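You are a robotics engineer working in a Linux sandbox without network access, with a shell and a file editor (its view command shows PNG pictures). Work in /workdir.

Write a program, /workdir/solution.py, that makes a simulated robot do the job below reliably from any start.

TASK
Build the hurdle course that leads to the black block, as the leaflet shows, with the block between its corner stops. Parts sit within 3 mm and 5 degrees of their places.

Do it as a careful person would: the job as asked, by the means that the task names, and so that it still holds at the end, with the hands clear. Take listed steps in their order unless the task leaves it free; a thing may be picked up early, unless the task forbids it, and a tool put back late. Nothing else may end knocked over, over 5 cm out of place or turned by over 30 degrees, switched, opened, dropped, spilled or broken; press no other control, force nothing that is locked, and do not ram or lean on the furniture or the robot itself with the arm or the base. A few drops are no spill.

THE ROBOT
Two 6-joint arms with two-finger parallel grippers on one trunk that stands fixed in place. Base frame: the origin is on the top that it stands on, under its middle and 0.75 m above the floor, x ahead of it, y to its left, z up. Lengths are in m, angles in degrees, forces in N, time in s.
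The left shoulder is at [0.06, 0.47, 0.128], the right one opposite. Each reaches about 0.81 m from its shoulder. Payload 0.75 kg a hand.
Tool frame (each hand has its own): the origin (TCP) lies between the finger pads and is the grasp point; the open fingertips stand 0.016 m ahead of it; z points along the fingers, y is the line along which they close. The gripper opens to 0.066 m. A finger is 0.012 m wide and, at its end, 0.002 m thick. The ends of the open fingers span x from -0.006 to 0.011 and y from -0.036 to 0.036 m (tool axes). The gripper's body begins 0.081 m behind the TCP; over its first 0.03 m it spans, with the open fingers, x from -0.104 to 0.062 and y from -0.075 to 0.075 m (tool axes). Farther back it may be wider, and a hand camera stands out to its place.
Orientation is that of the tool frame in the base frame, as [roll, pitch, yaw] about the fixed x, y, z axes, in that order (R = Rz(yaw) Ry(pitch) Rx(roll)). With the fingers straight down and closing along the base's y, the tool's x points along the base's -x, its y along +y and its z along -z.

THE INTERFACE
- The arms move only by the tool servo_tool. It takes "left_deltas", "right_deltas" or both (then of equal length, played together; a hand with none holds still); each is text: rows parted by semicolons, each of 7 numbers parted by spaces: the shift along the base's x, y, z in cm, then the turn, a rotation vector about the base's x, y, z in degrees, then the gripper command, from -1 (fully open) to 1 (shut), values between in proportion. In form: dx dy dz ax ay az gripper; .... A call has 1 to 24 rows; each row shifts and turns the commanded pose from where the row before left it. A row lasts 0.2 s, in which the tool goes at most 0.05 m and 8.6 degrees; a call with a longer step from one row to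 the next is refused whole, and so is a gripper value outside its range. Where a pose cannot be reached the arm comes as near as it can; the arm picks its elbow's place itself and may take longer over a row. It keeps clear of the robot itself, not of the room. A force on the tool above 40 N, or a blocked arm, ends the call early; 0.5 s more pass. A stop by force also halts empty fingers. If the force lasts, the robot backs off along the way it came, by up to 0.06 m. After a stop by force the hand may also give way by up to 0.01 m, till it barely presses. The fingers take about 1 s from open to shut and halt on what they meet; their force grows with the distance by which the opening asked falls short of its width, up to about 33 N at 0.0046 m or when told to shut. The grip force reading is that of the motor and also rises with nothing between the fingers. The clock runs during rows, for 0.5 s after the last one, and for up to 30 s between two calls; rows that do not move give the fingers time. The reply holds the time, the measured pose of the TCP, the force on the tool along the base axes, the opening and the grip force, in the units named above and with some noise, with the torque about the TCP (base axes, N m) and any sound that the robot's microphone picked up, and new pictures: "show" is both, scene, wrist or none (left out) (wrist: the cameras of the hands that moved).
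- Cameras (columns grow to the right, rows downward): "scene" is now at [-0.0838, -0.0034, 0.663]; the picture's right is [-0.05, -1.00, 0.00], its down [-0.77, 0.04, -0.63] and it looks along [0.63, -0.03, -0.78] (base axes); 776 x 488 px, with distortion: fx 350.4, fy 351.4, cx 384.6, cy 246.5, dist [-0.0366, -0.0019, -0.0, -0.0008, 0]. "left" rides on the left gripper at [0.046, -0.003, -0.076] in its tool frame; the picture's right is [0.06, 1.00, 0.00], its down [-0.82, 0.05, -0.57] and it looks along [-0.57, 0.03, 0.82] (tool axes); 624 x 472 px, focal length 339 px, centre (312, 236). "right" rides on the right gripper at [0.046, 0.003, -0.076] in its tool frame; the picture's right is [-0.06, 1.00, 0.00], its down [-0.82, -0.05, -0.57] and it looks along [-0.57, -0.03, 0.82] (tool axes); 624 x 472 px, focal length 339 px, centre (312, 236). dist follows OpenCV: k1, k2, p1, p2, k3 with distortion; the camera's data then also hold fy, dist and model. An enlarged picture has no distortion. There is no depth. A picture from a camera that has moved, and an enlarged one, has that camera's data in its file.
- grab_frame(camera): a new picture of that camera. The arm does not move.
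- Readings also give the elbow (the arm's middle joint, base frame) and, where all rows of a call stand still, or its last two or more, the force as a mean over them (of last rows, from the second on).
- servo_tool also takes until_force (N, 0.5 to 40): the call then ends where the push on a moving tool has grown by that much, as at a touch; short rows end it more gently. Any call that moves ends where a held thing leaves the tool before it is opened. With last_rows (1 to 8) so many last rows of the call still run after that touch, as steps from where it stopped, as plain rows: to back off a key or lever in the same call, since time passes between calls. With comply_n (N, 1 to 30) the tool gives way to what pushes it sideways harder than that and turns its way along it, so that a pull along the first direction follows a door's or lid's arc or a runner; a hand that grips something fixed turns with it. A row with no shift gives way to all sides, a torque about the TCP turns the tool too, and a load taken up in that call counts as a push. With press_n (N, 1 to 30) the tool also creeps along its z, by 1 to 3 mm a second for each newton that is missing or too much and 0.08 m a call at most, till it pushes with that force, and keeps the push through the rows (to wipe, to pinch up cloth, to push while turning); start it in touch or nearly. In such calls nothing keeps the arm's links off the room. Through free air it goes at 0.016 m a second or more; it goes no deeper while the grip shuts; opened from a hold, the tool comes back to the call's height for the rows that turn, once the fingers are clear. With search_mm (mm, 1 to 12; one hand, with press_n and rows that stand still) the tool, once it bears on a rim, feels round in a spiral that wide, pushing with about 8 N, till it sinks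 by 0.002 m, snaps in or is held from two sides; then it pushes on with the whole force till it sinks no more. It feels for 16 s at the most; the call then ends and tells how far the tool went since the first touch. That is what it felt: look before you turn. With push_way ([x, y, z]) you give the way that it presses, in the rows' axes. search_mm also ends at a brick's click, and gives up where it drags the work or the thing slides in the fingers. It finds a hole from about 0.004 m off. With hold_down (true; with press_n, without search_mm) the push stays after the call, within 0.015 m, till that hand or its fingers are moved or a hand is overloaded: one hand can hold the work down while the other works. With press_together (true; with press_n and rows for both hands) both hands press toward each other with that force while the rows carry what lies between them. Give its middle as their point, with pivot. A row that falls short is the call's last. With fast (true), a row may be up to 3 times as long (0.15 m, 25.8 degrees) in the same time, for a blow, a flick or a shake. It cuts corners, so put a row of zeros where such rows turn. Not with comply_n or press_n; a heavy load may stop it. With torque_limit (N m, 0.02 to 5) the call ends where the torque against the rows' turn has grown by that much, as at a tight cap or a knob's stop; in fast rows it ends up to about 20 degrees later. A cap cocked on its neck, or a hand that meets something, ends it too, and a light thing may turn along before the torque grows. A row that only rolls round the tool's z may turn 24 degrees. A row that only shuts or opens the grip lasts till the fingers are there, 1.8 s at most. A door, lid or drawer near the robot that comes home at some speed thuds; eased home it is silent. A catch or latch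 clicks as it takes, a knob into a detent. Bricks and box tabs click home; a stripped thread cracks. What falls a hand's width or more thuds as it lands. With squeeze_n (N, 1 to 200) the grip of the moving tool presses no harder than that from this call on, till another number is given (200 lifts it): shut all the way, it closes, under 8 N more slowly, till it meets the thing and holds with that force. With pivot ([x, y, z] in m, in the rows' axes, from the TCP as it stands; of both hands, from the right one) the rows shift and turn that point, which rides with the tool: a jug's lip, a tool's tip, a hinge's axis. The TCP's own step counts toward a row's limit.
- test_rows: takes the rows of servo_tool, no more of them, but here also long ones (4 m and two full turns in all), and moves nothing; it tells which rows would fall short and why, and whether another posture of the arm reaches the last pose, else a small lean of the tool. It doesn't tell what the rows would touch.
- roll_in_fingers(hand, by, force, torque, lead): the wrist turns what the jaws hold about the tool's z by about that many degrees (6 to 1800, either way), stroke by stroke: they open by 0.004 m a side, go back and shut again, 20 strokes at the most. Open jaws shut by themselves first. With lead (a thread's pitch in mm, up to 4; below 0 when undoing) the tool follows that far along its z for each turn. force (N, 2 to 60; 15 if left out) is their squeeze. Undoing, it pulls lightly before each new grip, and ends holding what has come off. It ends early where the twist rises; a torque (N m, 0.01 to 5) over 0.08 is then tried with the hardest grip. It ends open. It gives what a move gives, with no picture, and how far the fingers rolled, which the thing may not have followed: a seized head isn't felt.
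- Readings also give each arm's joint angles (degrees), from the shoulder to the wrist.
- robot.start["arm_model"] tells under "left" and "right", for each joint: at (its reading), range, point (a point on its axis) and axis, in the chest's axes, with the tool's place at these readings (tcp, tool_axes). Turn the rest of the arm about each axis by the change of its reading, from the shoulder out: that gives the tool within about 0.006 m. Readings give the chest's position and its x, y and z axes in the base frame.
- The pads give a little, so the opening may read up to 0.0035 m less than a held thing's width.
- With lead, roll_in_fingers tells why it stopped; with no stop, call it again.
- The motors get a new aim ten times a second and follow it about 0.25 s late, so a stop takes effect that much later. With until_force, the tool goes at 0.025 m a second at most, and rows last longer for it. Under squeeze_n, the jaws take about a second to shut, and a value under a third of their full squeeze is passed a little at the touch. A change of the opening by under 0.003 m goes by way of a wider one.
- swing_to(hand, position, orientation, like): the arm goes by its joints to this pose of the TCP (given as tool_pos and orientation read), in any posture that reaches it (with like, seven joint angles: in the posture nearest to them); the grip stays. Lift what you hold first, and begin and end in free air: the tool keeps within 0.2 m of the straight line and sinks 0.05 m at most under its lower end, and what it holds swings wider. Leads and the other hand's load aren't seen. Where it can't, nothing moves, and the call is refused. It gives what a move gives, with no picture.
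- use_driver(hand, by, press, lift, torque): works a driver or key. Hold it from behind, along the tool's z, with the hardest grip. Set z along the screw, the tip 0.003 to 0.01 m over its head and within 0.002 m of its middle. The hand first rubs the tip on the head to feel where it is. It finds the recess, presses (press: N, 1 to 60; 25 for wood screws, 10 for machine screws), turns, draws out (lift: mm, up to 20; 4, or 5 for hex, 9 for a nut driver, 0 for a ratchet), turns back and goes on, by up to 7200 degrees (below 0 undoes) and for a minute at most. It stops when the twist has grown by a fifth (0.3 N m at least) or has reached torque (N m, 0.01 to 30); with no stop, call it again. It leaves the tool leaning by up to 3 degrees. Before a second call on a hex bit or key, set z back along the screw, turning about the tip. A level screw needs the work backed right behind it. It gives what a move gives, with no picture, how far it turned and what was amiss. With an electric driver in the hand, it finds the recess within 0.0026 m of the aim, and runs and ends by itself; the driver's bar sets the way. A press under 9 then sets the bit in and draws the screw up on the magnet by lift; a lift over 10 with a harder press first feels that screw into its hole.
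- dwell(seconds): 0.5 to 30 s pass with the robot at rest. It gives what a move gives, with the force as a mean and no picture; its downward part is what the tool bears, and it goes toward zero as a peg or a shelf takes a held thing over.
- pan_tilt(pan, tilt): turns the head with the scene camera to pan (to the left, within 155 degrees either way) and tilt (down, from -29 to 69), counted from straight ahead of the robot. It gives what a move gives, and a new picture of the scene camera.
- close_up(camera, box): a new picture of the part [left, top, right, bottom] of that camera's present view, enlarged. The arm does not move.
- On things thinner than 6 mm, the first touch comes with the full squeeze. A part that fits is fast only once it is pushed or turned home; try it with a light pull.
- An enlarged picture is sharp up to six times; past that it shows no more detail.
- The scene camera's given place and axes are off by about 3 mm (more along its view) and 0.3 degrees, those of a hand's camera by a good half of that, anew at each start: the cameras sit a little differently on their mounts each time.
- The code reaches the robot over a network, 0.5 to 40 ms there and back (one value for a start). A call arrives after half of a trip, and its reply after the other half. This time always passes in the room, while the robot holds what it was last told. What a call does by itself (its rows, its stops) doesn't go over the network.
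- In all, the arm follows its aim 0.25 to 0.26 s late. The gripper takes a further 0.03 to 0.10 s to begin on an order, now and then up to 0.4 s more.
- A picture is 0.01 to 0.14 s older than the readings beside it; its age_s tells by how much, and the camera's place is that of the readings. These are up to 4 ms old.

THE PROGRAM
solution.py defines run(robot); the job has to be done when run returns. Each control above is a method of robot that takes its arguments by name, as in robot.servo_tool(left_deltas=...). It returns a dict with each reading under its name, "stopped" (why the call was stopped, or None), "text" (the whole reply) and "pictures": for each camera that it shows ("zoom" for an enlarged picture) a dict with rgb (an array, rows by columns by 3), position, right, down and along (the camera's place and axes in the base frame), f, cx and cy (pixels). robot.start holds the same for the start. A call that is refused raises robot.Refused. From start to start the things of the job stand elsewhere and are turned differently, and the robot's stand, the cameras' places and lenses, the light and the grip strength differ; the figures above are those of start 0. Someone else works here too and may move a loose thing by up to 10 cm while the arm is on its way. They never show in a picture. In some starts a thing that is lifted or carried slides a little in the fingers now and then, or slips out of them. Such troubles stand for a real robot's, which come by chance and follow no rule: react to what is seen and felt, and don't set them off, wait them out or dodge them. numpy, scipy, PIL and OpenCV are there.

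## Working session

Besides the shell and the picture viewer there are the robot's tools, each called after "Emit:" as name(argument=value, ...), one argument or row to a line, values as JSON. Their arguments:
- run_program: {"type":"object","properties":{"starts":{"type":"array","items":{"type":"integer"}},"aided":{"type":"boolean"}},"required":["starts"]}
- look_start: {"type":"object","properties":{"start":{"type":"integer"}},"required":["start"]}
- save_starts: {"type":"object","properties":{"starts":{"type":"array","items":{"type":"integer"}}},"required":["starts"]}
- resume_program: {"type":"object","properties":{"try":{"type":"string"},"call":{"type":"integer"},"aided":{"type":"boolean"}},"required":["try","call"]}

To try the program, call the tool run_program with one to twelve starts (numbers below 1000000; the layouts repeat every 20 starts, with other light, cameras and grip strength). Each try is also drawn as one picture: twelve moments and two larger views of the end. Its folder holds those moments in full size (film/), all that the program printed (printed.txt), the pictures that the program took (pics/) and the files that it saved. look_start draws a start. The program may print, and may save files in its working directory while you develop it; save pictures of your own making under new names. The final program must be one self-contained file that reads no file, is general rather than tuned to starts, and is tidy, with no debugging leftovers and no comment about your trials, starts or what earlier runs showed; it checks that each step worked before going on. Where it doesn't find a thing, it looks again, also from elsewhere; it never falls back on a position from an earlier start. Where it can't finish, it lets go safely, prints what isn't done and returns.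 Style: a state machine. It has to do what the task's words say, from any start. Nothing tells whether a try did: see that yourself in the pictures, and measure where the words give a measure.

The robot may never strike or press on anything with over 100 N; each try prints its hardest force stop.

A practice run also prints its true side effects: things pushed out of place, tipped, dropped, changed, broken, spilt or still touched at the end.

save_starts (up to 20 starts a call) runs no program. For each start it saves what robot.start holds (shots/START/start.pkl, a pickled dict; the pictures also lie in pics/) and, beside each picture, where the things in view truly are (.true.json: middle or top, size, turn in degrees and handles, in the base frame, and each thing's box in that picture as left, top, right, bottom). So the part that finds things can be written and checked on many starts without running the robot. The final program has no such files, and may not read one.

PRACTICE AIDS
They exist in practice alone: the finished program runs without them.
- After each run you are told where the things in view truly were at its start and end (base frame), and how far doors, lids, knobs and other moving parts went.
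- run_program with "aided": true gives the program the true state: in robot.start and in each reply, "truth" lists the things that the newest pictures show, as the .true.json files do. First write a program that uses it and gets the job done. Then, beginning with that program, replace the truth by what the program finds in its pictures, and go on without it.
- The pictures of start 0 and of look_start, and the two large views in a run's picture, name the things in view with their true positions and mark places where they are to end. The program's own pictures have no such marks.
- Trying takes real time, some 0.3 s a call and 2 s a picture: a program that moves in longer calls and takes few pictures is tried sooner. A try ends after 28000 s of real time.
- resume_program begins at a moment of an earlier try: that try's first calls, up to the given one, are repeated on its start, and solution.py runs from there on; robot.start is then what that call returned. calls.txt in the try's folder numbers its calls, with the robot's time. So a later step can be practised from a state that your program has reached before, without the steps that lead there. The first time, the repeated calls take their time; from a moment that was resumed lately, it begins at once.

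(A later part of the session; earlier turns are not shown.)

```bash
cd /workdir; grep -e 'remeasure bar' runs/014_start69/log.txt | head -3 | cut -c1-195 | sed -E 's/ +/ /g'; sed -n '/^\[ 590.*CHOOSE -> INS/,/^\[ 735/p' runs/014_start69/log.txt | grep -v -e 'SURVEY ->' -e 'EXAMINE ->' -e sight -e learn | cut -c1-195 | sed -E 's/ +/ /g'
```

```text
[ 90 194] remeasure bar True [1. 0.97] [96 98] merits [2.72 2.72 2.72] rot[ 0. -0.4 0.2] mm[-1. -0.4 0.5] truth e=[-0.2 0.3 0.8] tilt 0/6 yaw -179.9/-90.0
[ 91 197] remeasure bar True [0.9 0.95] [97 91] merits [2.55 2.55 2.54] rot[-0.3 -0.6 0.1] mm[-0.7 -0.3 0.3] truth e=[ 0.5 -0.3 0.8] tilt 0/9 yaw 151.2/-119.0
[ 100 220] remeasure bar True [0.94 0.95] [100 87] merits [2.66 2.66 2.66] rot[ 0. -0.1 0.1] mm[-0.7 -0.1 0.9] truth e=[ 0.2 -0.2 0.9] tilt 0/7 yaw 9.8/-80.0
[ 590 1191] CHOOSE -> INSPECT bar right cost 1.3 w12 open 28 lean 10 at [ 335. -295. 33.]
[ 592 1198] remeasure bar True [0.95 0.97] [60 98] merits [2.19] rot[-0. -0. -0.] mm[-0.1 0.7 0. ] truth e=[-0.3 1. 0.8] tilt 0/6 yaw -179.9/-90.0
[ 592 1199] INSPECT -> GRASP bar right cost 1.3 w12 open 28 lean 10 at [ 335. -294. 33.]
[ 598 1209] GRASP -> CARRY 
[ 600 1211] held [0.88 0.96] [45 43] rot[-0. 0.1 -0.2] mm[ 0.2 0.6 -0.9] w 10.70 truth e=[-0.3 0.3 1.3] tilt 0/8 yaw 179.7/-90.0
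[ 601 1216] CARRY -> SEAT bar on the green posts lean 23
[ 603 1218] held [0.87 0.97] [48 39] rot[-0. -0.6 -0.1] mm[-0.9 -0. 1.5] w 10.70 truth e=[0.3 0.9 0.2] tilt 21/28 yaw 180.0/-90.0
[ 611 1228] push True [ 0.3 1.3 21.2] [ 0.6 -0.2 10.1] [ 0.7 0.1 10.2] [-1.1 -0.1 3.6] [-1.3 0.2 7.5] [-0.8 0.3 8.2] *[0.5 1.3 1.5]
[ 611 1228] SEAT -> RELEASE 
[ 616 1234] check bar on the green posts 0.92 [58] rot[-0. 0.1 -0. ] mm[ 0.1 -0.1 0.1]
[ 616 1234] RELEASE -> SURVEY 
[ 622 1246] == done 12 known 14
[ 622 1246] CHOOSE -> SEARCH 
[ 651 1331] SEARCH -> EXAMINE 
[ 651 1331] == done 12 known 14
[ 651 1331] CHOOSE -> SEARCH 
[ 664 1368] SEARCH -> EXAMINE 
[ 664 1368] == done 13 known 15
[ 664 1369] CHOOSE -> INSPECT bar right cost 0.8 w12 open 28 lean 0 at [ 298. -398. 27.]
[ 668 1383] remeasure bar True [0.97 0.96] [65 92] merits [2.28] rot[-0. -0.1 0.1] mm[ 0.3 0.5 -0.1] truth e=[0.8 0.2 0.7] tilt 0/9 yaw 151.3/-119.0
[ 668 1384] INSPECT -> GRASP bar right cost 0.8 w12 open 28 lean 0 at [ 298. -398. 27.]
[ 678 1398] GRASP -> CARRY 
[ 680 1400] held [0.94 0.97] [58 56] rot[-0. -0. -0.2] mm[ 0. 0.6 -0.1] w 10.70 truth e=[-0.1 0.6 1. ] tilt 0/11 yaw 150.8/-119.0
[ 682 1410] CARRY -> SEAT bar on the yellow posts lean 11
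[ 684 1412] held [0.97 1. ] [60 14] rot[-0. -0. 0.] mm[-0.1 0. 0.1] w 10.70 truth e=[ 0.5 -0.1 0.4] tilt 11/1 yaw 0.8/91.0
[ 690 1421] push True [-0.3 0.4 27.6] [ 0.2 0.3 17.4] [ 0. 0.1 12.3] [ 0.2 -0.2 9.7] *[ 0.4 0.3 -0.2]
[ 690 1421] SEAT -> RELEASE 
[ 695 1429] check bar on the yellow posts 0.98 [65] rot[-0. 0. 0.2] mm[-0.5 0.1 -0.5]
[ 695 1429] RELEASE -> SURVEY 
[ 701 1442] == done 14 known 15
[ 701 1442] CHOOSE -> INSPECT bar right cost 2.5 w12 open 19 lean 0 at [ 446. -175. 19.]
[ 704 1448] remeasure bar True [0.97 0.95] [56 86] merits [2.3] rot[ 0. -0. -0.] mm[-0.1 0.2 -0.5] truth e=[ 0.1 -0. 0.3] tilt 0/9 yaw 9.8/-80.0
[ 704 1449] INSPECT -> GRASP bar right cost 2.5 w12 open 19 lean 0 at [ 446. -175. 18.]
[ 707 1452] PRINT The fingers did not get hold of the bar.
[ 711 1461] GRASP -> SURVEY 
[ 721 1480] remeasure bar True [0.97 0.95] [95 88] merits [2.66 2.66 2.66] rot[ 0.1 -0.5 0.3] mm[ 0.2 -0.6 0.3] truth e=[ 0.2 -0.3 0.5] tilt 0/9 yaw 7.6/-83.0
[ 721 1480] == done 14 known 15
[ 721 1480] CHOOSE -> INSPECT bar right cost 3.8 w12 open 19 lean 10 at [ 443. -180. 19.]
[ 723 1486] remeasure bar True [0.91 0.94] [75 87] merits [2.49] rot[-0. 0.1 -0.1] mm[-0.1 0.2 -0.1] truth e=[ 0.1 -0.1 0.5] tilt 0/9 yaw 7.5/-83.0
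[ 723 1486] INSPECT -> GRASP bar right cost 3.5 w12 open 19 lean 0 at [ 441. -180. 19.]
[ 728 1495] GRASP -> CARRY 
[ 730 1497] held [0.92 0.97] [71 67] rot[ 0. 0.3 -0. ] mm[ 1. 0.7 -0.2] w 10.70 truth e=[ 0.4 -0.2 0.3] tilt 0/10 yaw 8.2/-82.0
[ 732 1508] CARRY -> SEAT bar on the blue posts lean 0
[ 734 1510] held [0.96 1. ] [77 32] rot[-0. -0.1 -0.1] mm[-0.1 -0.1 0.3] w 10.70 truth e=[-0. -0.2 0.2] tilt 0/9 yaw -179.6/90.0
```

```bash
cd /workdir && wc -l src/*.py && cat src/a_geometry.py src/b_kit.py
```

```text
   204 src/a_geometry.py
   211 src/b_kit.py
   378 src/c_vision.py
   281 src/d_arm.py
   415 src/e_world.py
   217 src/f_plan.py
   476 src/g_job.py
  2182 total
"""Builds the hurdle course of the leaflet with two arms.

The course plate is the measuring gauge: the head camera and both arms are calibrated on its
holes and markings. Parts are found by fitting their outlines, carried over in one or more
collision-checked grasps, measured in the hand, seated by feel and then checked by eye.
All poses are 4x4 matrices in the base frame, lengths in m and angles in rad.
"""
import copy
import itertools
from collections import Counter
from dataclasses import dataclass
from enum import Enum, auto
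from functools import cached_property

import cv2
import numpy as np
from scipy.linalg import block_diag
from scipy.spatial import ConvexHull, cKDTree
from scipy.spatial.transform import Rotation

MM = 1e-3
DEG = np.pi / 180
UP = np.array([0.0, 0.0, 1.0])


# ---------------------------------------------------------------- poses and solids

def pose(position=(0, 0, 0), rotation=None):
    result = np.eye(4)
    result[:3, 3] = position
    if rotation is not None:
        result[:3, :3] = rotation
    return result


def turn(axis, angle):
    """The pose that turns about the x, y or z axis (0, 1 or 2)."""
    i, j = (axis + 1) % 3, (axis + 2) % 3
    result = np.eye(4)
    result[i, i] = result[j, j] = np.cos(angle)
    result[j, i] = np.sin(angle)
    result[i, j] = -result[j, i]
    return result


def inverse(frame):
    return pose(-frame[:3, :3].T @ frame[:3, 3], frame[:3, :3].T)


def apply(frame, points):
    return np.asarray(points) @ frame[:3, :3].T + frame[:3, 3]


def unit(vectors):
    return vectors / (np.linalg.norm(vectors, axis=-1, keepdims=True) + 1e-12)


def spin(vector):
    return Rotation.from_rotvec(vector).as_matrix()


def spin_between(start, end):
    """The rotation vector, in the outer frame's axes, from one pose to another."""
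    return Rotation.from_matrix(end[:3, :3] @ start[:3, :3].T).as_rotvec()


def angle_between(a, b):
    return float(np.arccos(np.clip(unit(np.asarray(a)) @ unit(np.asarray(b)), -1, 1)))


def turned_alike(frames, other, angle):
    """Which of some poses are turned by less than an angle against another."""
    return (frames[..., :3, :3] * other[:3, :3]).sum((-1, -2)) > 1 + 2 * np.cos(angle)


def nudged(frame, step, centre=(0, 0, 0)):
    """The frame turned by step[:3] about its own point centre and shifted by step[3:]."""
    rotation = spin(step[:3]) @ frame[:3, :3]
    return pose(apply(frame, centre) + step[3:] - rotation @ centre, rotation)


def difference(start, end, centre=(0, 0, 0)):
    """The step for which nudged(start, step, centre) is end."""
    return np.r_[spin_between(start, end), apply(end, centre) - apply(start, centre)]


def shifted(frame, shift):
    return pose(shift) @ frame


def upright_turn(direction):
    """The smallest turn that makes a direction point up."""
    direction = unit(np.asarray(direction, float))
    axis = np.cross(direction, UP)
    axis = unit(axis) if np.linalg.norm(axis) > 1e-6 else np.array([1.0, 0.0, 0.0])
    return pose(rotation=spin(axis * angle_between(direction, UP)))


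class Solid:
    """A convex piece: the hull of some points, with its edges rounded outward by a radius."""

    def __init__(self, points, radius=0.0, coloured=True):
        self.points, self.radius, self.coloured = np.asarray(points, float), radius, coloured
        hull = ConvexHull(self.points)
        self.planes = np.unique(hull.equations.round(7), axis=0)
        self.centre = self.points.mean(0)
        self.size = np.linalg.norm(self.points - self.centre, axis=1).max() + radius
        edges = [(sorted(set(corners) & set(hull.simplices[other])), face, other)
                 for face, corners in enumerate(hull.simplices) for other in hull.neighbors[face]
                 if other > face and hull.equations[face, :3] @ hull.equations[other, :3] < 0.99999]
        self.ends = self.points[[edge[0] for edge in edges]]
        self.sides = hull.equations[[edge[1:] for edge in edges]]

    def depth(self, points):
        """How far points lie inside the piece (below zero outside)."""
        return self.radius - (points @ self.planes[:, :3].T + self.planes[:, 3]).max(-1)

    def pierced(self, eye, points, margin=0.0):
        """Where the rays eye -> points enter the piece, in ray lengths (inf where they miss)."""
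        room = 0.55 * self.radius + margin - (self.planes[:, :3] @ eye + self.planes[:, 3])
        slope = (points - eye) @ self.planes[:, :3].T
        cut = room / np.where(abs(slope) < 1e-12, 1e-12, slope)
        enter = np.where(slope <= -1e-12, cut, -np.inf).max(1)
        leave = np.where(slope > -1e-12, cut, np.inf).min(1)
        return np.where((enter < leave) & (leave > 0), enter, np.inf)

    def rim(self, eye, spacing):
        """Points on the outline as seen from eye, with their outward directions."""
        facing = self.sides[..., :3] @ eye + self.sides[..., 3] > 0
        chosen = facing[:, 0] != facing[:, 1]
        start, run = self.ends[chosen, 0], self.ends[chosen, 1] - self.ends[chosen, 0]
        outward = unit(np.cross(run, start - eye))
        outward *= np.sign(((start - self.centre) * outward).sum(1))[:, None]
        seen = np.linalg.norm(np.cross(run, unit(start + run / 2 - eye)), axis=1)
        count = np.floor(seen / spacing + 0.6).astype(int)
        edge = np.repeat(np.arange(len(count)), count)
        share = (np.arange(len(edge)) - (np.cumsum(count) - count)[edge] + 0.7) / (count[edge] + 0.4)
        return start[edge] + run[edge] * share[:, None] + outward[edge] * self.radius, outward[edge]


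def box_points(low, high):
    return np.array(list(itertools.product(*zip(low, high))), float)


def block_solid(low, high, radius=0.0):
    """A box given in mm."""
    return Solid(box_points(np.add(low, radius), np.subtract(high, radius)) * MM, radius * MM)


def round_points(profile, sides=28):
    """A turned shape about z from (height, radius) pairs in mm."""
    angles = np.arange(sides) * 2 * np.pi / sides
    return np.array([(r * np.cos(a), r * np.sin(a), z) for z, r in profile for a in angles]) * MM


def surface_points(points, spacing):
    """Points spread over the hull of some points, its corners included."""
    hull = ConvexHull(points)
    spread = []
    for a, b, c in points[hull.simplices]:
        count = int(2 * max(np.linalg.norm(side) for side in (a - b, b - c, c - a)) / spacing) + 1
        shares = np.array([(i, j) for i in range(count + 1) for j in range(count + 1 - i)]) / count
        spread.append(a + shares @ np.array([b - a, c - a]))
    spread = np.vstack([points[hull.vertices]] + spread)
    return spread[np.unique(np.round(spread / spacing), axis=0, return_index=True)[1]]


class Shape:
    """A part's body, made of convex pieces. Marks are colour borders on its surface;
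    a round body has an axis (0, 1 or 2), and twist is how far a fit may turn it about that."""

    def __init__(self, colour, solids, marks=None, axis=None, twist=None):
        self.colour, self.solids, self.marks, self.axis, self.twist = colour, solids, marks, axis, twist
        signs = box_points((-1, -1, -1), (1, 1, 1)) / np.sqrt(3)
        self.corners = [(s.points[:, None] + signs * s.radius).reshape(-1, 3) if s.radius else s.points
                        for s in solids]
        self.hull = np.vstack(self.corners)
        self.hull = self.hull[ConvexHull(self.hull).vertices]
        self.centre = (self.hull.min(0) + self.hull.max(0)) / 2
        self.size = np.linalg.norm(self.hull - self.centre, axis=1).max()

    @cached_property
    def cloud(self):
        return np.vstack([surface_points(corners, max(4 * MM, self.size / 10)) for corners in self.corners])

    def outline(self, eye, spacing):
        """Points where the part's colour ends as seen from eye, with the directions out of it."""
        found = []
        for solid in self.solids:
            if solid.coloured:
                points, outward = solid.rim(eye, spacing)
                free = np.ones(len(points), bool)
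                for other in self.solids:
                    if other is not solid:
                        free &= np.isinf(other.pierced(eye, points + outward * 0.25 * MM))
                found.append((points[free], outward[free]))
        if self.marks is not None:
            points, outward, normals = self.marks
            facing = (unit(eye - points) * normals).sum(1) > 0.45
            found.append((points[facing], outward[facing]))
        return np.vstack([f[0] for f in found]), np.vstack([f[1] for f in found])

    def lowest(self, frame):
        return apply(frame, self.hull)[:, 2].min()
# ---------------------------------------------------------------- the hand, in the tool frame

OPEN = 66 * MM
FINGERTIP = 16 * MM
PAD_MIDDLE = 3 * MM
FINGER_SECTIONS = [(16, -1.5, 8.5, 2), (6, -6, 11, 6), (-45, -27, 31, 30), (-81, -30, 34, 32)]
FINGERS = {side: Solid(np.array([(x, side * y, z) for z, low, high, thickness in FINGER_SECTIONS
                                 for x in (low, high) for y in (0, thickness)]) * MM) for side in (-1, 1)}
HAND_BODY = [block_solid((-38, -77, -115), (40, 77, -79)), block_solid((-106, -26, -142), (-30, 26, -82)),
             block_solid((38, -13, -102), (66, 13, -69)), block_solid((-42, -40, -235), (42, 40, -115))]
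BODY_CLOUD = np.vstack([surface_points(solid.points, 13 * MM) for solid in HAND_BODY])
FINGER_CLOUDS = {side: np.vstack([fine[fine[:, 2] > -10 * MM], coarse[coarse[:, 2] <= -10 * MM]])
                 for side, finger in FINGERS.items()
                 for fine, coarse in [(surface_points(finger.points, 3 * MM), surface_points(finger.points, 9 * MM))]}


def hand_solids(tool, opening):
    fingers = [(finger, tool @ pose((0, side * opening / 2, 0))) for side, finger in FINGERS.items()]
    return fingers + [(solid, tool) for solid in HAND_BODY]


def finger_cloud(opening):
    return np.vstack([cloud + (0, side * opening / 2, 0) for side, cloud in FINGER_CLOUDS.items()])


# ---------------------------------------------------------------- the kit, measured in mm

PLATE_TOP = 18 * MM
PEG_LENGTH = 11 * MM
HOLDER_DEPTH = 10.7 * MM
HOLE_HALF = 6.06
START_HOLE = (0.0, 142.2)
STOP_HOLES = [(-58.95, -140.4), (58.95, -140.4), (58.95, -75.2), (-58.95, -75.2)]
BLOCK_PLACE = (0.0, -107.8)
POST_X = 59.0
HURDLES = {'blue': (-23.8, 104.6), 'yellow': (36.2, 76.6), 'green': (96.2, 48.6)}
BAR_OVER_POST = 2.0
HOLES = [START_HOLE] + STOP_HOLES + [(side * POST_X, y) for y, _ in HURDLES.values() for side in (-1, 1)]

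PEG = Solid(np.vstack([box_points((-5.73, -5.73, -10), (5.73, 5.73, 0.5)),
                       box_points((-4.73, -4.73, -11), (4.73, 4.73, -10.9))]) * MM)
PLATE = Shape('grey', [block_solid((-85, -170, 0), (85, 170, 18))])
BOARD = Shape('wood', [block_solid((-135, -135, 0), (135, 135, 8))])
RACKS = [block_solid((x - 4, -36, 8), (x + 4, 114, 17)) for x in (6, -84)]
FITTINGS = [Shape('black', [block_solid((x - 12.5, y - 12.5, 8), (x + 12.5, y + 12.5, 20)) for x, y in holders] + racks)
            for holders, racks in ((itertools.product((15, 85), (-85, 0, 85)), []),
                                   ([(88, 93.5), (88, 30), (88, -33.5), (88, -97), (-8, -97)], RACKS))]
LEAFLET = Shape('paper', [Solid(np.array([(x + t, y, z) for x, z in ((0, 0), (150, 262))
                                          for y in (-212, 212) for t in (0, 4)]) * MM)])
CARTON = Shape('wood', [block_solid((0, -180, 0), (110, 180, 64)), block_solid((0, -58, 0), (106, 58, 200))])
BOTTLE = Shape('crimson', [Solid(round_points([(0, 35), (135, 37), (200, 18), (238, 17)], 16))])


def post_shape(colour, height):
    cheeks = [Solid(np.array([(x, side * y, height - z) for x in (-8.7, 8.7)
                              for y, z in ((8.7, 7.3), (8.7, 0.3), (6.8, 0.3), (2.2, 4.6), (2.1, 7.3))]) * MM, 0.3 * MM)
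              for side in (-1, 1)]
    return Shape(colour, [PEG, block_solid((-9, -9, 0), (9, 9, height - 4.3), 0.3)] + cheeks)


def bar_shape():
    """Red and white stripes along x; the red ones' borders are marks."""
    along_x = turn(1, 90 * DEG)
    stripes = [Solid(apply(along_x, round_points([(start, 6), (start + 30, 6)], 16)), coloured=number % 2 == 0)
               for number, start in enumerate(range(-75, 75, 30))]
    ring = apply(along_x, round_points([(0, 1000)], 24))
    borders = ((-45, 1), (-15, -1), (15, 1), (45, -1))
    return Shape('red', stripes, (np.vstack([ring * 6 * MM + (x * MM, 0, 0) for x, _ in borders]),
                                  np.vstack([np.tile((way, 0.0, 0.0), (24, 1)) for _, way in borders]),
                                  np.tile(ring, (4, 1))), axis=0, twist=0.01 * DEG)


@dataclass
class Grasps:
    """Ways to hold a part: the tool in the part's frame, the width held and the way back to clear it."""
    frames: np.ndarray
    widths: np.ndarray
    backs: np.ndarray
    costs: np.ndarray


def grasp_back(shape, tool):
    return FINGERTIP - apply(inverse(tool), shape.hull)[:, 2].min() + 22 * MM


def grasps_of(shape, grips, tilts, favourite):
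    """Tool frames all round each grip: (heading of the closing line, centre, width, overreach, cost)."""
    found = []
    for heading, centre, width, overreach, cost in grips:
        for tilt in tilts:
            tool = (pose(np.array(centre) * MM) @ turn(2, heading * DEG) @ turn(1, (180 - tilt) * DEG)
                    @ pose((-PAD_MIDDLE, 0, overreach * MM - FINGERTIP)))
            solids = [entry for gap in (1, 8) for entry in hand_solids(tool, (width + gap) * MM)]
            if all(solid.depth(apply(inverse(frame), shape.cloud)).max() < (-8 * MM if solid in HAND_BODY else 0)
                   for solid, frame in solids):
                found.append((tool, width * MM, grasp_back(shape, tool),
                              cost + min(((tilt - favourite) / 30) ** 2, 2.0)))
    return Grasps(*(np.array(column) for column in zip(*found)))


def quarter_turns(count):
    return [turn(2, k * 2 * np.pi / count) for k in range(count)]


@dataclass(eq=False)
class Kind:
    """A sort of part. Rests are the directions of its own frame that can point up when it lies loose;
    set_downs are (direction up when let go, direction up when settled, cost); lookalikes are turns
    that change its look but little."""
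    name: str
    count: int
    shape: Shape
    symmetries: list
    rests: list
    set_downs: list
    grips: list
    tilts: range = range(-180, 180, 10)
    favourite_tilt: float = 10
    yaw_step: float = 15
    sinks: float = PEG_LENGTH
    lookalikes: tuple = (np.eye(4),)

    @cached_property
    def grasps(self):
        return grasps_of(self.shape, self.grips, self.tilts, self.favourite_tilt)

    @cached_property
    def resting_turns(self):
        """The ways it can lie, without those that look the same."""
        turns = []
        for rest, yaw in itertools.product(self.rests, np.arange(0, 360, self.yaw_step)):
            frame = turn(2, yaw * DEG) @ upright_turn(rest)
            twins = frame @ np.array(self.symmetries)
            if not turns or abs(twins[:, None] - np.array(turns)).max((2, 3)).min() > 1e-6:
                turns.append(frame)
        return turns


def tilted(roll, tilt):
    """The direction that lies tilt degrees from z, toward the heading roll."""
    return (turn(2, roll * DEG) @ turn(1, tilt * DEG))[:3, 2]


def post_kind(colour, height):
    levels = [(max(height - 45, height * 0.55), 0.0), (height - 14, 0.5), ((height - 11) / 2, 1.0)]
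    return Kind(f'{colour} post', 2, post_shape(colour, height), quarter_turns(2),
                [UP, -UP, tilted(0, 90), tilted(90, 90)],
                [(UP, UP, 1.0)] + [(tilted(roll, 90), tilted(roll, 90), 0.0) for roll in (0, 90)],
                [(heading, (0, 0, level), 18, overreach, cost + extra) for heading in (0, 90)
                 for level, cost in levels for overreach, extra in ((12, 0.0), (6, 0.4))],
                yaw_step=10, lookalikes=tuple(quarter_turns(4)[:2]))


TIPPED = tilted(225, 40)
STOP = Kind('corner stop', 4,
            Shape('orange', [PEG, block_solid((-6, -6, 0), (22, 5.9, 16), 1.4),
                             block_solid((-6, -6, 0), (5.9, 22, 16), 1.4)]),
            quarter_turns(1), [UP, TIPPED, -UP, tilted(0, 90), tilted(90, 90), tilted(225, 90)],
            [(TIPPED, TIPPED, 0.5)] + [(tilted(roll, tilt), tilted(roll, 90), cost)
                                       for roll in (0, 90) for tilt, cost in ((90, 0.0), (110, 1.0))],
            [(heading + flip, centre, width, overreach, cost) for flip in (0, 180)
             for heading, centre, width, overreach, cost in (
                 (0, (0, 8, 8), 28, 5, 0.0), (90, (8, 0, 8), 28, 5, 0.0), (45, (8, 8, 8), 38.4, 5, 0.6),
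                 (0, (0, 8, 8), 28, 2.5, 1.2), (90, (8, 0, 8), 28, 2.5, 1.2),
                 (0, (17, 0, 8), 11.9, 4, 1.5), (90, (0, 17, 8), 11.9, 4, 1.5),
                 (0, (0, 0, -6.5), 11.5, 3, 2.0), (90, (0, 0, -6.5), 11.5, 3, 2.0))])
BLOCK = Kind('block', 1,
             Shape('black', [Solid(np.array([(x, side * y, z) for x in (-51.7, 51.7) for side in (-1, 1)
                                             for y, z in ((25.3, 0), (25.3, 70), (22.5, 76))]) * MM)]),
             quarter_turns(2), [UP, tilted(0, 90), tilted(90, 90)], [(UP, UP, 0.0)],
             [(0, (x, 0, z), 50.6, 14, cost)
              for x, z, cost in ((0, 56, 0.0), (-15, 56, 1.5), (15, 56, 1.5), (0, 38, 2.0))],
             favourite_tilt=0, yaw_step=6, sinks=16 * MM)
POSTS = {colour: post_kind(colour, height) for colour, (_, height) in HURDLES.items()}
CONE = Kind('start cone', 1,
            Shape('purple', [PEG, Solid(round_points([(0, 13), (14.4, 13), (34.6, 3.6)], 48))], axis=2, twist=12 * DEG),
            quarter_turns(4), [UP] + [tilted(roll, tilt) for roll in (0, 22, 45, 68) for tilt in (90, 114)],
            [(UP, UP, 0.0)] + [(tilted(roll, 90), tilted(roll, 90), 1.0) for roll in range(0, 90, 15)],
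            [(heading, (0, 0, 7.2), 26, overreach, cost) for heading in range(0, 90, 15)
             for overreach, cost in ((4.2, 0.0), (8, 0.2))], tilts=range(25, 320, 10), favourite_tilt=25)
BAR = Kind('bar', 3, bar_shape(),
           [turn(0, roll * DEG) @ flip for roll in range(0, 360, 10) for flip in quarter_turns(2)], [UP], [(UP, UP, 0.0)],
           [(0, (side * x, 0, 0), 12, overreach, min((x / 25) ** 2, 3 + x / 30) + cost)
            for overreach, cost, places in ((4, 0.0, (0, 15, 30, 45, 57, 69)), (2, 2.0, (0, 20, 45, 69)))
            for x in places for side in ((1, -1) if x else (1,))],
           tilts=range(-30, 41, 10), favourite_tilt=0, yaw_step=3, sinks=5 * MM)
KINDS = [STOP, BLOCK, *POSTS.values(), CONE, BAR]


@dataclass(eq=False)
class Goal:
    """A place of the course; goals of one step may be filled in any order."""
    step: int
    kind: Kind
    frame: np.ndarray
    name: str


def course_goals(plate):
    """The places in the leaflet's order; the bars go from the lowest to the highest."""
    def at(x, y, height=0.0, yaw=0):
        return plate @ pose((x * MM, y * MM, PLATE_TOP + height * MM)) @ turn(2, yaw * DEG)

    steps = [[(STOP, at(*hole, yaw=90 * k), f'corner stop {k + 1}') for k, hole in enumerate(STOP_HOLES)],
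             [(BLOCK, at(*BLOCK_PLACE), 'block')]]
    steps += [[(POSTS[colour], at(side * POST_X, y), f'{word} {colour} post') for side, word in ((1, 'far'), (-1, 'near'))]
              for colour, (y, _) in HURDLES.items()]
    steps += [[(CONE, at(*START_HOLE), 'start cone')]]
    steps += [[(BAR, at(0, y, height + BAR_OVER_POST), f'bar on the {colour} posts')]
              for colour, (y, height) in reversed(HURDLES.items())]
    return [Goal(number, *entry) for number, step in enumerate(steps) for entry in step]
```

```bash
cd /workdir && cat src/c_vision.py
```

```text
# ---------------------------------------------------------------- pictures

HUES = {'orange': (20, 8.5, 0.50), 'yellow': (48, 8, 0.55), 'green': (118, 38, 0.26),
        'blue': (220, 18, 0.36), 'purple': (272, 28, 0.22), 'red': (3, 11, 0.40),
        'crimson': (-4, 16, 0.45), 'wood': (34, 12, 0.19)}
GLARE = 0.4  # pixels by which a light background eats into a part's edge


def sample(image, pixels):
    """Bilinear samples of an image at pixels (..., 2); zero outside it."""
    flat = pixels.reshape(-1, 2).astype(np.float32)
    padded = np.vstack([flat, np.zeros((-len(flat) % 1024, 2), np.float32)]).reshape(-1, 1024, 2)
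    values = cv2.remap(image, padded, None, cv2.INTER_LINEAR, borderMode=cv2.BORDER_CONSTANT)
    return values.reshape((-1,) + image.shape[2:])[:len(flat)].reshape(pixels.shape[:-1] + image.shape[2:])


def ramp(values, middle, width):
    return np.clip((values - middle) / width + 0.5, 0, 1)


def told_pose(picture):
    """The camera's pose as the robot tells it."""
    u, _, v = np.linalg.svd(np.stack([picture['right'], picture['down'], picture['along']], 1))
    return pose(picture['position'], u @ v)


def white_of(picture):
    """The colour that the table cloth has in a picture."""
    pixels = picture['rgb'].reshape(-1, 3).astype(np.float32)
    pale = pixels[(pixels.max(1) > 70) & (pixels.max(1) < 252) & (pixels.min(1) > 0.62 * pixels.max(1))]
    if len(pale) < 500:
        return np.full(3, 180.0)
    return np.median(pale / pale.mean(1, keepdims=True), 0) * np.percentile(pale.mean(1), 90)


def enlarged(robot, camera, picture, frame, point, half_width):
    """A new picture of what lies within half_width (m) of a point, for a camera at a pose with a picture's lens."""
    size = np.array(picture['rgb'].shape[1::-1])
    local = apply(inverse(frame), point)
    depth = max(local[2], 0.03)
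    flat = local[:2] / depth
    first, second = picture.get('dist', (0, 0))[:2]
    middle = flat * (1 + first * (flat @ flat) + second * (flat @ flat) ** 2) * picture['f'] + (picture['cx'], picture['cy'])
    half = size * np.clip(half_width * picture['f'] / depth / size[1], 1 / 12, 0.499)
    middle = np.clip(middle, half, size - half)
    return robot.close_up(camera=camera, box=[round(value) for value in (*(middle - half), *(middle + half))])['pictures']['zoom']


class View:
    """A picture without distortion, with the camera's pose and the solids that hide things in it."""

    def __init__(self, picture, frame, white, screens=(), slack=0.2 * MM):
        self.rgb = cv2.GaussianBlur(picture['rgb'].astype(np.float32), (0, 0), 0.8) / np.float32(white)
        self.focal, self.middle = picture['f'], np.array([picture['cx'], picture['cy']]) - 0.5
        self.frame, self.screens, self.slack = frame, list(screens), slack
        self.height, self.width = self.rgb.shape[:2]
        self.maps = {}

    @cached_property
    def grey(self):
        return self.rgb.mean(2)

    def behind(self, screens):
        """The same view with more solids that hide things."""
        view = copy.copy(self)
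        view.screens = self.screens + screens
        return view

    @property
    def eye(self):
        return self.frame[:3, 3]

    def pixels_of(self, local):
        return local[..., :2] / np.maximum(local[..., 2:], 1e-3) * self.focal + self.middle

    def project(self, points):
        return self.pixels_of(apply(inverse(self.frame), points))

    def ground(self, pixels, height):
        """The points at a height that the pixels show."""
        flat = (np.asarray(pixels, float) - self.middle) / self.focal
        rays = np.concatenate([flat, np.ones_like(flat[..., :1])], -1) @ self.frame[:3, :3].T
        return self.eye + rays * ((height - self.eye[2]) / np.minimum(rays[..., 2:], -1e-3))

    def scale_at(self, point):
        """Pixels to the metre at a point."""
        return self.focal / max((point - self.eye) @ self.frame[:3, 2], 0.02)

    def shows(self, points, border=3, margin=1.0 * MM):
        """Which points lie in the picture and not behind a screen."""
        local = apply(inverse(self.frame), points)
        pixels = self.pixels_of(local)
        seen = (local[:, 2] > 0.015) & (pixels > border).all(1)
        seen &= (pixels < np.array([self.width, self.height]) - 1 - border).all(1)
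        lengths = np.linalg.norm(points - self.eye, axis=1)
        rays = (points - self.eye) / lengths[:, None]
        for solid, frame in self.screens:
            centre = apply(frame, solid.centre) - self.eye
            if (centre @ centre - (rays @ centre) ** 2 < (solid.size + margin) ** 2).any():
                into = inverse(frame)
                entry = solid.pierced(apply(into, self.eye), apply(into, points), margin)
                seen &= (1 - entry) * lengths < 2.5 * MM
        return seen

    def colour(self, name):
        """How surely each pixel has the named colour, 0 to 1."""
        if name not in self.maps:
            if 'hsv' not in self.maps:
                self.maps['hsv'] = cv2.cvtColor(self.rgb, cv2.COLOR_RGB2HSV)
            hue, saturation, value = cv2.split(self.maps['hsv'])
            if name == 'black':
                sure = ramp(-value, -0.36, 0.14) * ramp(-saturation * value, -0.075, 0.04)
            elif name == 'paper':
                sure = cv2.morphologyEx(ramp(value, 0.42, 0.15) * ramp(-saturation, -0.2, 0.1),
                                        cv2.MORPH_CLOSE, np.ones((41, 41), np.uint8))
            else:
                middle, spread, least = HUES[name]
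                sure = ramp(-abs((hue - middle + 180) % 360 - 180), -spread, spread * 0.5)
                sure = sure * ramp(saturation, least, 0.14) * ramp(saturation * value, 0.045, 0.03)
            self.maps[name] = sure.astype(np.float32)
        return self.maps[name]


def across(view, points, outward):
    """Pixels of points and the unit directions in the picture that lead outward from them."""
    pixels = view.project(points)
    along = view.project(points + np.cross(outward, unit(points - view.eye)) * 1e-4) - pixels
    normals = unit(along[:, ::-1] * [-1, 1])
    out = view.project(points + outward * 1e-4) - pixels
    return pixels, normals * np.sign((normals * out).sum(1))[:, None]


def profiles(image, pixels, normals, offsets):
    lines = pixels[:, None] + normals[:, None] * offsets[..., None]
    sideways = (normals[:, ::-1] * [-1, 1])[:, None]
    return sum(sample(image, lines + sideways * k) for k in (-1, 0, 1)) / 3


def summit(values, index):
    """The fraction of a step by which each row's peak lies beside its index."""
    rows = np.arange(len(values))
    before, at, after = values[rows, index - 1], values[rows, index], values[rows, index + 1]
    return np.clip(0.5 * (before - after) / np.minimum(before - 2 * at + after, -1e-9), -1, 1)


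def colour_edges(view, colour, pixels, normals, reach):
    """Offsets along the normals to where a colour ends, and which of them were found."""
    band = int(np.clip(reach / 3, 3, 8))
    steps = np.arange(-np.ceil(reach) - band, np.ceil(reach) + band + 1)
    sums = np.cumsum(profiles(view.colour(colour), pixels, normals, steps[None]), 1)
    inside = (sums[:, band:-band] - sums[:, :-2 * band]) / band
    drop = inside - (sums[:, 2 * band:] - sums[:, band:-band]) / band
    places = steps[band:-band] + 0.5
    best = (drop * np.exp(-0.5 * (places / reach) ** 2)).argmax(1)
    found = drop[np.arange(len(best)), best] > 0.4
    fine = places[best][:, None] + np.arange(-4, 4.1, 0.5)
    colours = profiles(view.rgb, pixels, normals, fine)
    contrast = np.linalg.norm(colours[:, 4:] - colours[:, :-4], axis=2)
    peak = contrast[:, 1:-1].argmax(1) + 1
    offsets = fine[np.arange(len(peak)), peak + 2] + 0.5 * summit(contrast, peak) + GLARE
    ends = pixels + normals * offsets[:, None]
    found &= (ends > 5).all(1) & (ends < np.array([view.width, view.height]) - 6).all(1)
    return offsets, found


def pixel_gradients(view, points, normals):
    """How many pixels each point moves along its normal for a metre's shift in the outer frame."""
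    local = apply(inverse(view.frame), points)
    slope = np.c_[normals, -(normals * local[:, :2]).sum(1) / local[:, 2]] * (view.focal / local[:, 2:])
    return slope @ view.frame[:3, :3].T


# ---------------------------------------------------------------- fitting a part's outline

@dataclass
class Fit:
    """A fitted pose; for each view, how many outline points should show and how many of them lie on an edge."""
    frame: np.ndarray
    counts: np.ndarray
    hits: np.ndarray

    @property
    def match(self):
        return self.hits.sum() / max(self.counts.sum(), 1)

    @property
    def matches(self):
        return self.hits / np.maximum(self.counts, 1)


def outline_evidence(shape, frame, view, shift, reach):
    """Outline points of the posed shape that a view shows, and the edges found near them."""
    points, outward = shape.outline(apply(inverse(frame), view.eye), max(1.2 * MM, shape.size / 25))
    placed = apply(frame, points)
    seen = view.shows(placed, border=6)
    if seen.sum() < 4:
        return None
    points, placed = points[seen], placed[seen]
    pixels, normals = across(view, placed, outward[seen] @ frame[:3, :3].T)
    scale = view.focal / apply(inverse(view.frame), placed)[:, 2]
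    pixels = pixels + shift * scale[:, None]
    offsets, found = colour_edges(view, shape.colour, pixels, normals, max(reach * np.median(scale), 2))
    return points, pixels + normals * offsets[:, None], normals, scale, found


def fit_part(shape, guess, views, sigma, reaches=(4, 3, 2, 1.2, 0.8, 0.6)):
    """Fits a shape's pose to its outline in the views, each of which may be shifted by about its slack;
    sigma is the doubt about the guess."""
    frame, doubt = guess, np.diag(np.square(sigma))
    if shape.axis is not None:
        twist = np.r_[guess[:3, shape.axis], 0, 0, 0]
        twist = np.outer(twist, twist)
        doubt = (np.eye(6) - twist) @ doubt @ (np.eye(6) - twist) + twist * shape.twist ** 2
    stiffness = block_diag(np.linalg.inv(doubt), *(np.eye(2) / view.slack ** 2 for view in views))
    shifts, (hits, counts) = np.zeros((len(views), 2)), np.zeros((2, len(views)), int)
    for reach in np.array(reaches) * MM:
        evidence = [outline_evidence(shape, frame, view, shift, reach) for view, shift in zip(views, shifts)]
        for _ in range(3):
            normal = stiffness.copy()
            pull = stiffness @ np.r_[difference(frame, guess, shape.centre), -shifts.ravel()]
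            for number, (view, seen) in enumerate(zip(views, evidence)):
                if seen is None:
                    hits[number] = counts[number] = 0
                    continue
                points, ends, normals, scale, found = seen
                placed = apply(frame, points)
                gap = ((ends - view.project(placed)) * normals).sum(1) / scale - normals @ shifts[number]
                slope = pixel_gradients(view, placed, normals) / scale[:, None]
                rows = np.c_[np.cross(placed - apply(frame, shape.centre), slope), slope,
                             np.kron(np.eye(len(views))[number], normals)]
                trust = np.where(found, 1 / (1 + (gap / (0.35 * reach)) ** 2), 0)
                trust *= min(1.0, 30 / len(gap)) / (0.15 * MM) ** 2
                normal += rows.T @ (rows * trust[:, None])
                pull += rows.T @ (trust * gap)
                hits[number], counts[number] = (found & (abs(gap) < 0.55 * MM + 1 / scale)).sum(), len(gap)
            step = np.linalg.solve(normal, pull)
            frame, shifts = nudged(frame, step[:6], shape.centre), shifts + step[6:].reshape(-1, 2)
    return Fit(frame, counts, hits)


def silhouette(shape, frame, view, zoom=1.0, origin=(0, 0), size=None):
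    """The mask of the posed shape's coloured pieces, in a window of the view."""
    mask = np.zeros(size or (view.height, view.width), np.uint8)
    for solid, corners in zip(shape.solids, shape.corners):
        if solid.coloured:
            pixels = np.clip((view.project(apply(frame, corners)) - origin) * zoom, -4000, 4000)
            cv2.fillConvexPoly(mask, cv2.convexHull((pixels * 16).astype(np.int32)), 1, shift=4)
    return mask


def match_silhouettes(shape, view, frames, mask, wander):
    """Slides each posed silhouette over a colour mask; gives (score, moved pose), best first."""
    centre = apply(frames[0], shape.centre)
    scale = view.scale_at(centre)
    zoom = min(1.0, 1 / (scale * max(0.7 * MM, shape.size / 40)))
    half = int(shape.size * 1.25 * scale * zoom) + 4
    spare = int(wander * scale * zoom) + 1
    middle = view.project(centre)
    warp = np.c_[np.eye(2) * zoom, half + spare - middle * zoom]
    window = cv2.warpAffine(cv2.GaussianBlur(mask, (0, 0), 0.4 / zoom), warp, (2 * (half + spare) + 1,) * 2)
    scored = []
    for frame in frames:
        point = apply(frame, shape.centre)
        body = silhouette(shape, frame, view, zoom, view.project(point) - half / zoom, (2 * half + 1,) * 2)
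        halo = cv2.dilate(body, np.ones((7, 7), np.uint8))
        inside = cv2.matchTemplate(window, body.astype(np.float32), cv2.TM_CCORR)
        around = cv2.matchTemplate(window, halo.astype(np.float32), cv2.TM_CCORR)
        _, score, _, place = cv2.minMaxLoc(inside / (body.sum() + 1.5 * (around - inside) + 1))
        there = view.ground(middle + (np.array(place) - spare) / zoom, point[2])
        scored.append((score, shifted(frame, there - point)))
    return sorted(scored, key=lambda entry: -entry[0])


# ---------------------------------------------------------------- the plate as a gauge

def plate_marks():
    """Edge points of the plate's holes and print, their outward directions and their mark's number."""
    square = np.array([(-1, -1), (1, -1), (1, 1), (-1, 1)])
    polygons = [np.array(hole) + square * HOLE_HALF for hole in HOLES]
    polygons += [np.array([0, 121.47 - 14.02 * k]) + square * [1.08, 3.94] for k in range(13)]
    polygons += [np.array([(6.66, -59.8), (-6.66, -59.8), (0, -73.56)])]
    points, outward, numbers = [], [], []
    for number, polygon in enumerate(polygons):
        for start, end in zip(polygon, np.roll(polygon, -1, 0)):
            length = np.linalg.norm(end - start)
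            for share in (0.2, 0.4, 0.6, 0.8) if length > 10 else (0.3, 0.7) if length > 5 else (0.5,):
                points.append([*(start + (end - start) * share) * MM, PLATE_TOP])
                outward.append([(end - start)[1] / length, (start - end)[0] / length, 0])
                numbers.append(number)
    return np.array(points), np.array(outward), np.array(numbers)


MARK_POINTS, MARK_OUTWARD, MARK_NUMBERS = plate_marks()


def mark_edges(view, plate, reach):
    """The plate's mark points that a view shows, with the dark-to-light edges found near them."""
    points = apply(plate, MARK_POINTS)
    pixels = view.project(points)
    along = view.project(points + np.cross(UP, MARK_OUTWARD) @ plate[:3, :3].T * 1e-4) - pixels
    normals = unit(along[:, ::-1] * [-1, 1])
    normals *= np.sign((normals * (view.project(points + MARK_OUTWARD @ plate[:3, :3].T * 1e-4)
                                   - pixels)).sum(1))[:, None]
    steps = np.arange(-reach - 2, reach + 2.01, 0.5)
    grey = profiles(view.grey, pixels, normals, steps[None])
    rise, places = grey[:, 4:] - grey[:, :-4], steps[2:-2]
    best = (rise * np.exp(-0.5 * (places / reach) ** 2))[:, 1:-1].argmax(1) + 1
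    rows = np.arange(len(best))
    found = rise[rows, best] > np.maximum(0.12 * grey[rows, best + 4], 0.03)
    found &= rise[rows, best] >= np.maximum(rise[rows, best - 1], rise[rows, best + 1])
    seen = view.shows(points, border=reach + 3, margin=1.5 * MM)
    ends = pixels + normals * (places[best] + 0.5 * summit(rise, best))[:, None]
    return seen, seen & found, ends, normals


@dataclass
class Sighting:
    """A camera pose measured on the plate; weight is the inverse covariance of its difference()."""
    frame: np.ndarray
    weight: np.ndarray
    count: int
    match: float


def sight_plate(views, plate, sigma, reaches=(8, 5, 3, 2, 2)):
    """Measures the pose of a camera from its views of the plate. The views keep their old pose."""
    prior = frame = views[0].frame
    stiffness = np.diag(1 / np.square(sigma))
    points = apply(plate, MARK_POINTS)
    for reach in reaches:
        for view in views:
            view.frame = frame
        evidence = [mark_edges(view, plate, reach) for view in views]
        for _ in range(3):
            weight, pull, count = np.zeros((6, 6)), np.zeros(6), 0
            for view, (_, found, ends, normals) in zip(views, evidence):
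                view.frame = frame
                gap = ((ends - view.project(points)) * normals).sum(1)[found]
                slope = -pixel_gradients(view, points[found], normals[found])
                rows = np.c_[np.cross(points[found] - view.eye, slope), slope]
                trust = 1 / (1 + (gap / (0.25 * reach)) ** 2) / 0.6 ** 2
                weight += rows.T @ (rows * trust[:, None])
                pull += rows.T @ (trust * gap)
                count += int((abs(gap) < 1).sum())
            frame = nudged(frame, np.linalg.solve(weight + stiffness,
                                                  pull + stiffness @ difference(frame, prior)))
    for view in views:
        view.frame = prior
    return Sighting(frame, weight, count, count / max(sum(seen.sum() for seen, *_ in evidence), 1))


def darkness(view, width):
    """How much darker than its surroundings each pixel is, for marks under width pixels wide."""
    around = cv2.morphologyEx(view.grey, cv2.MORPH_CLOSE, np.ones((width, width), np.uint8))
    return (np.clip((around - view.grey) / (around + 0.03) - 0.1, 0, 0.3) * (around > 0.22)).astype(np.float32)


def mark_probes():
    """Points in and just outside the plate's marks, with weights that reward dark marks."""
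    points = np.vstack([MARK_POINTS - MARK_OUTWARD * np.where(MARK_NUMBERS < len(HOLES), 2.5, 1)[:, None] * MM,
                        MARK_POINTS + MARK_OUTWARD * 4.5 * MM])
    return points[::2], np.repeat([1.0, -1.0], len(MARK_POINTS))[::2]


def search_camera(view, plate, sigma, rng):
    """A rough camera pose, near the view's, that puts the plate's marks on dark spots."""
    probes, weights = mark_probes()
    local = apply(inverse(view.frame), apply(plate, probes))
    dark = darkness(view, 45)
    steps = rng.normal(size=(4000, 6)) * sigma
    for stage, blur in enumerate((4, 3, 2, 1.5, 1)):
        moved = local @ spin(steps[:, :3]).transpose(0, 2, 1) + steps[:, None, 3:]
        scores = sample(cv2.GaussianBlur(dark, (0, 0), blur), view.pixels_of(moved)) @ weights
        best = steps[np.argsort(-scores)[:25]]
        steps = np.vstack([best, np.repeat(best, 40, 0) + rng.normal(size=(1000, 6)) * sigma * 0.3 * 0.7 ** stage])
    return view.frame @ inverse(pose(best[0, 3:], spin(best[0, :3])))
```

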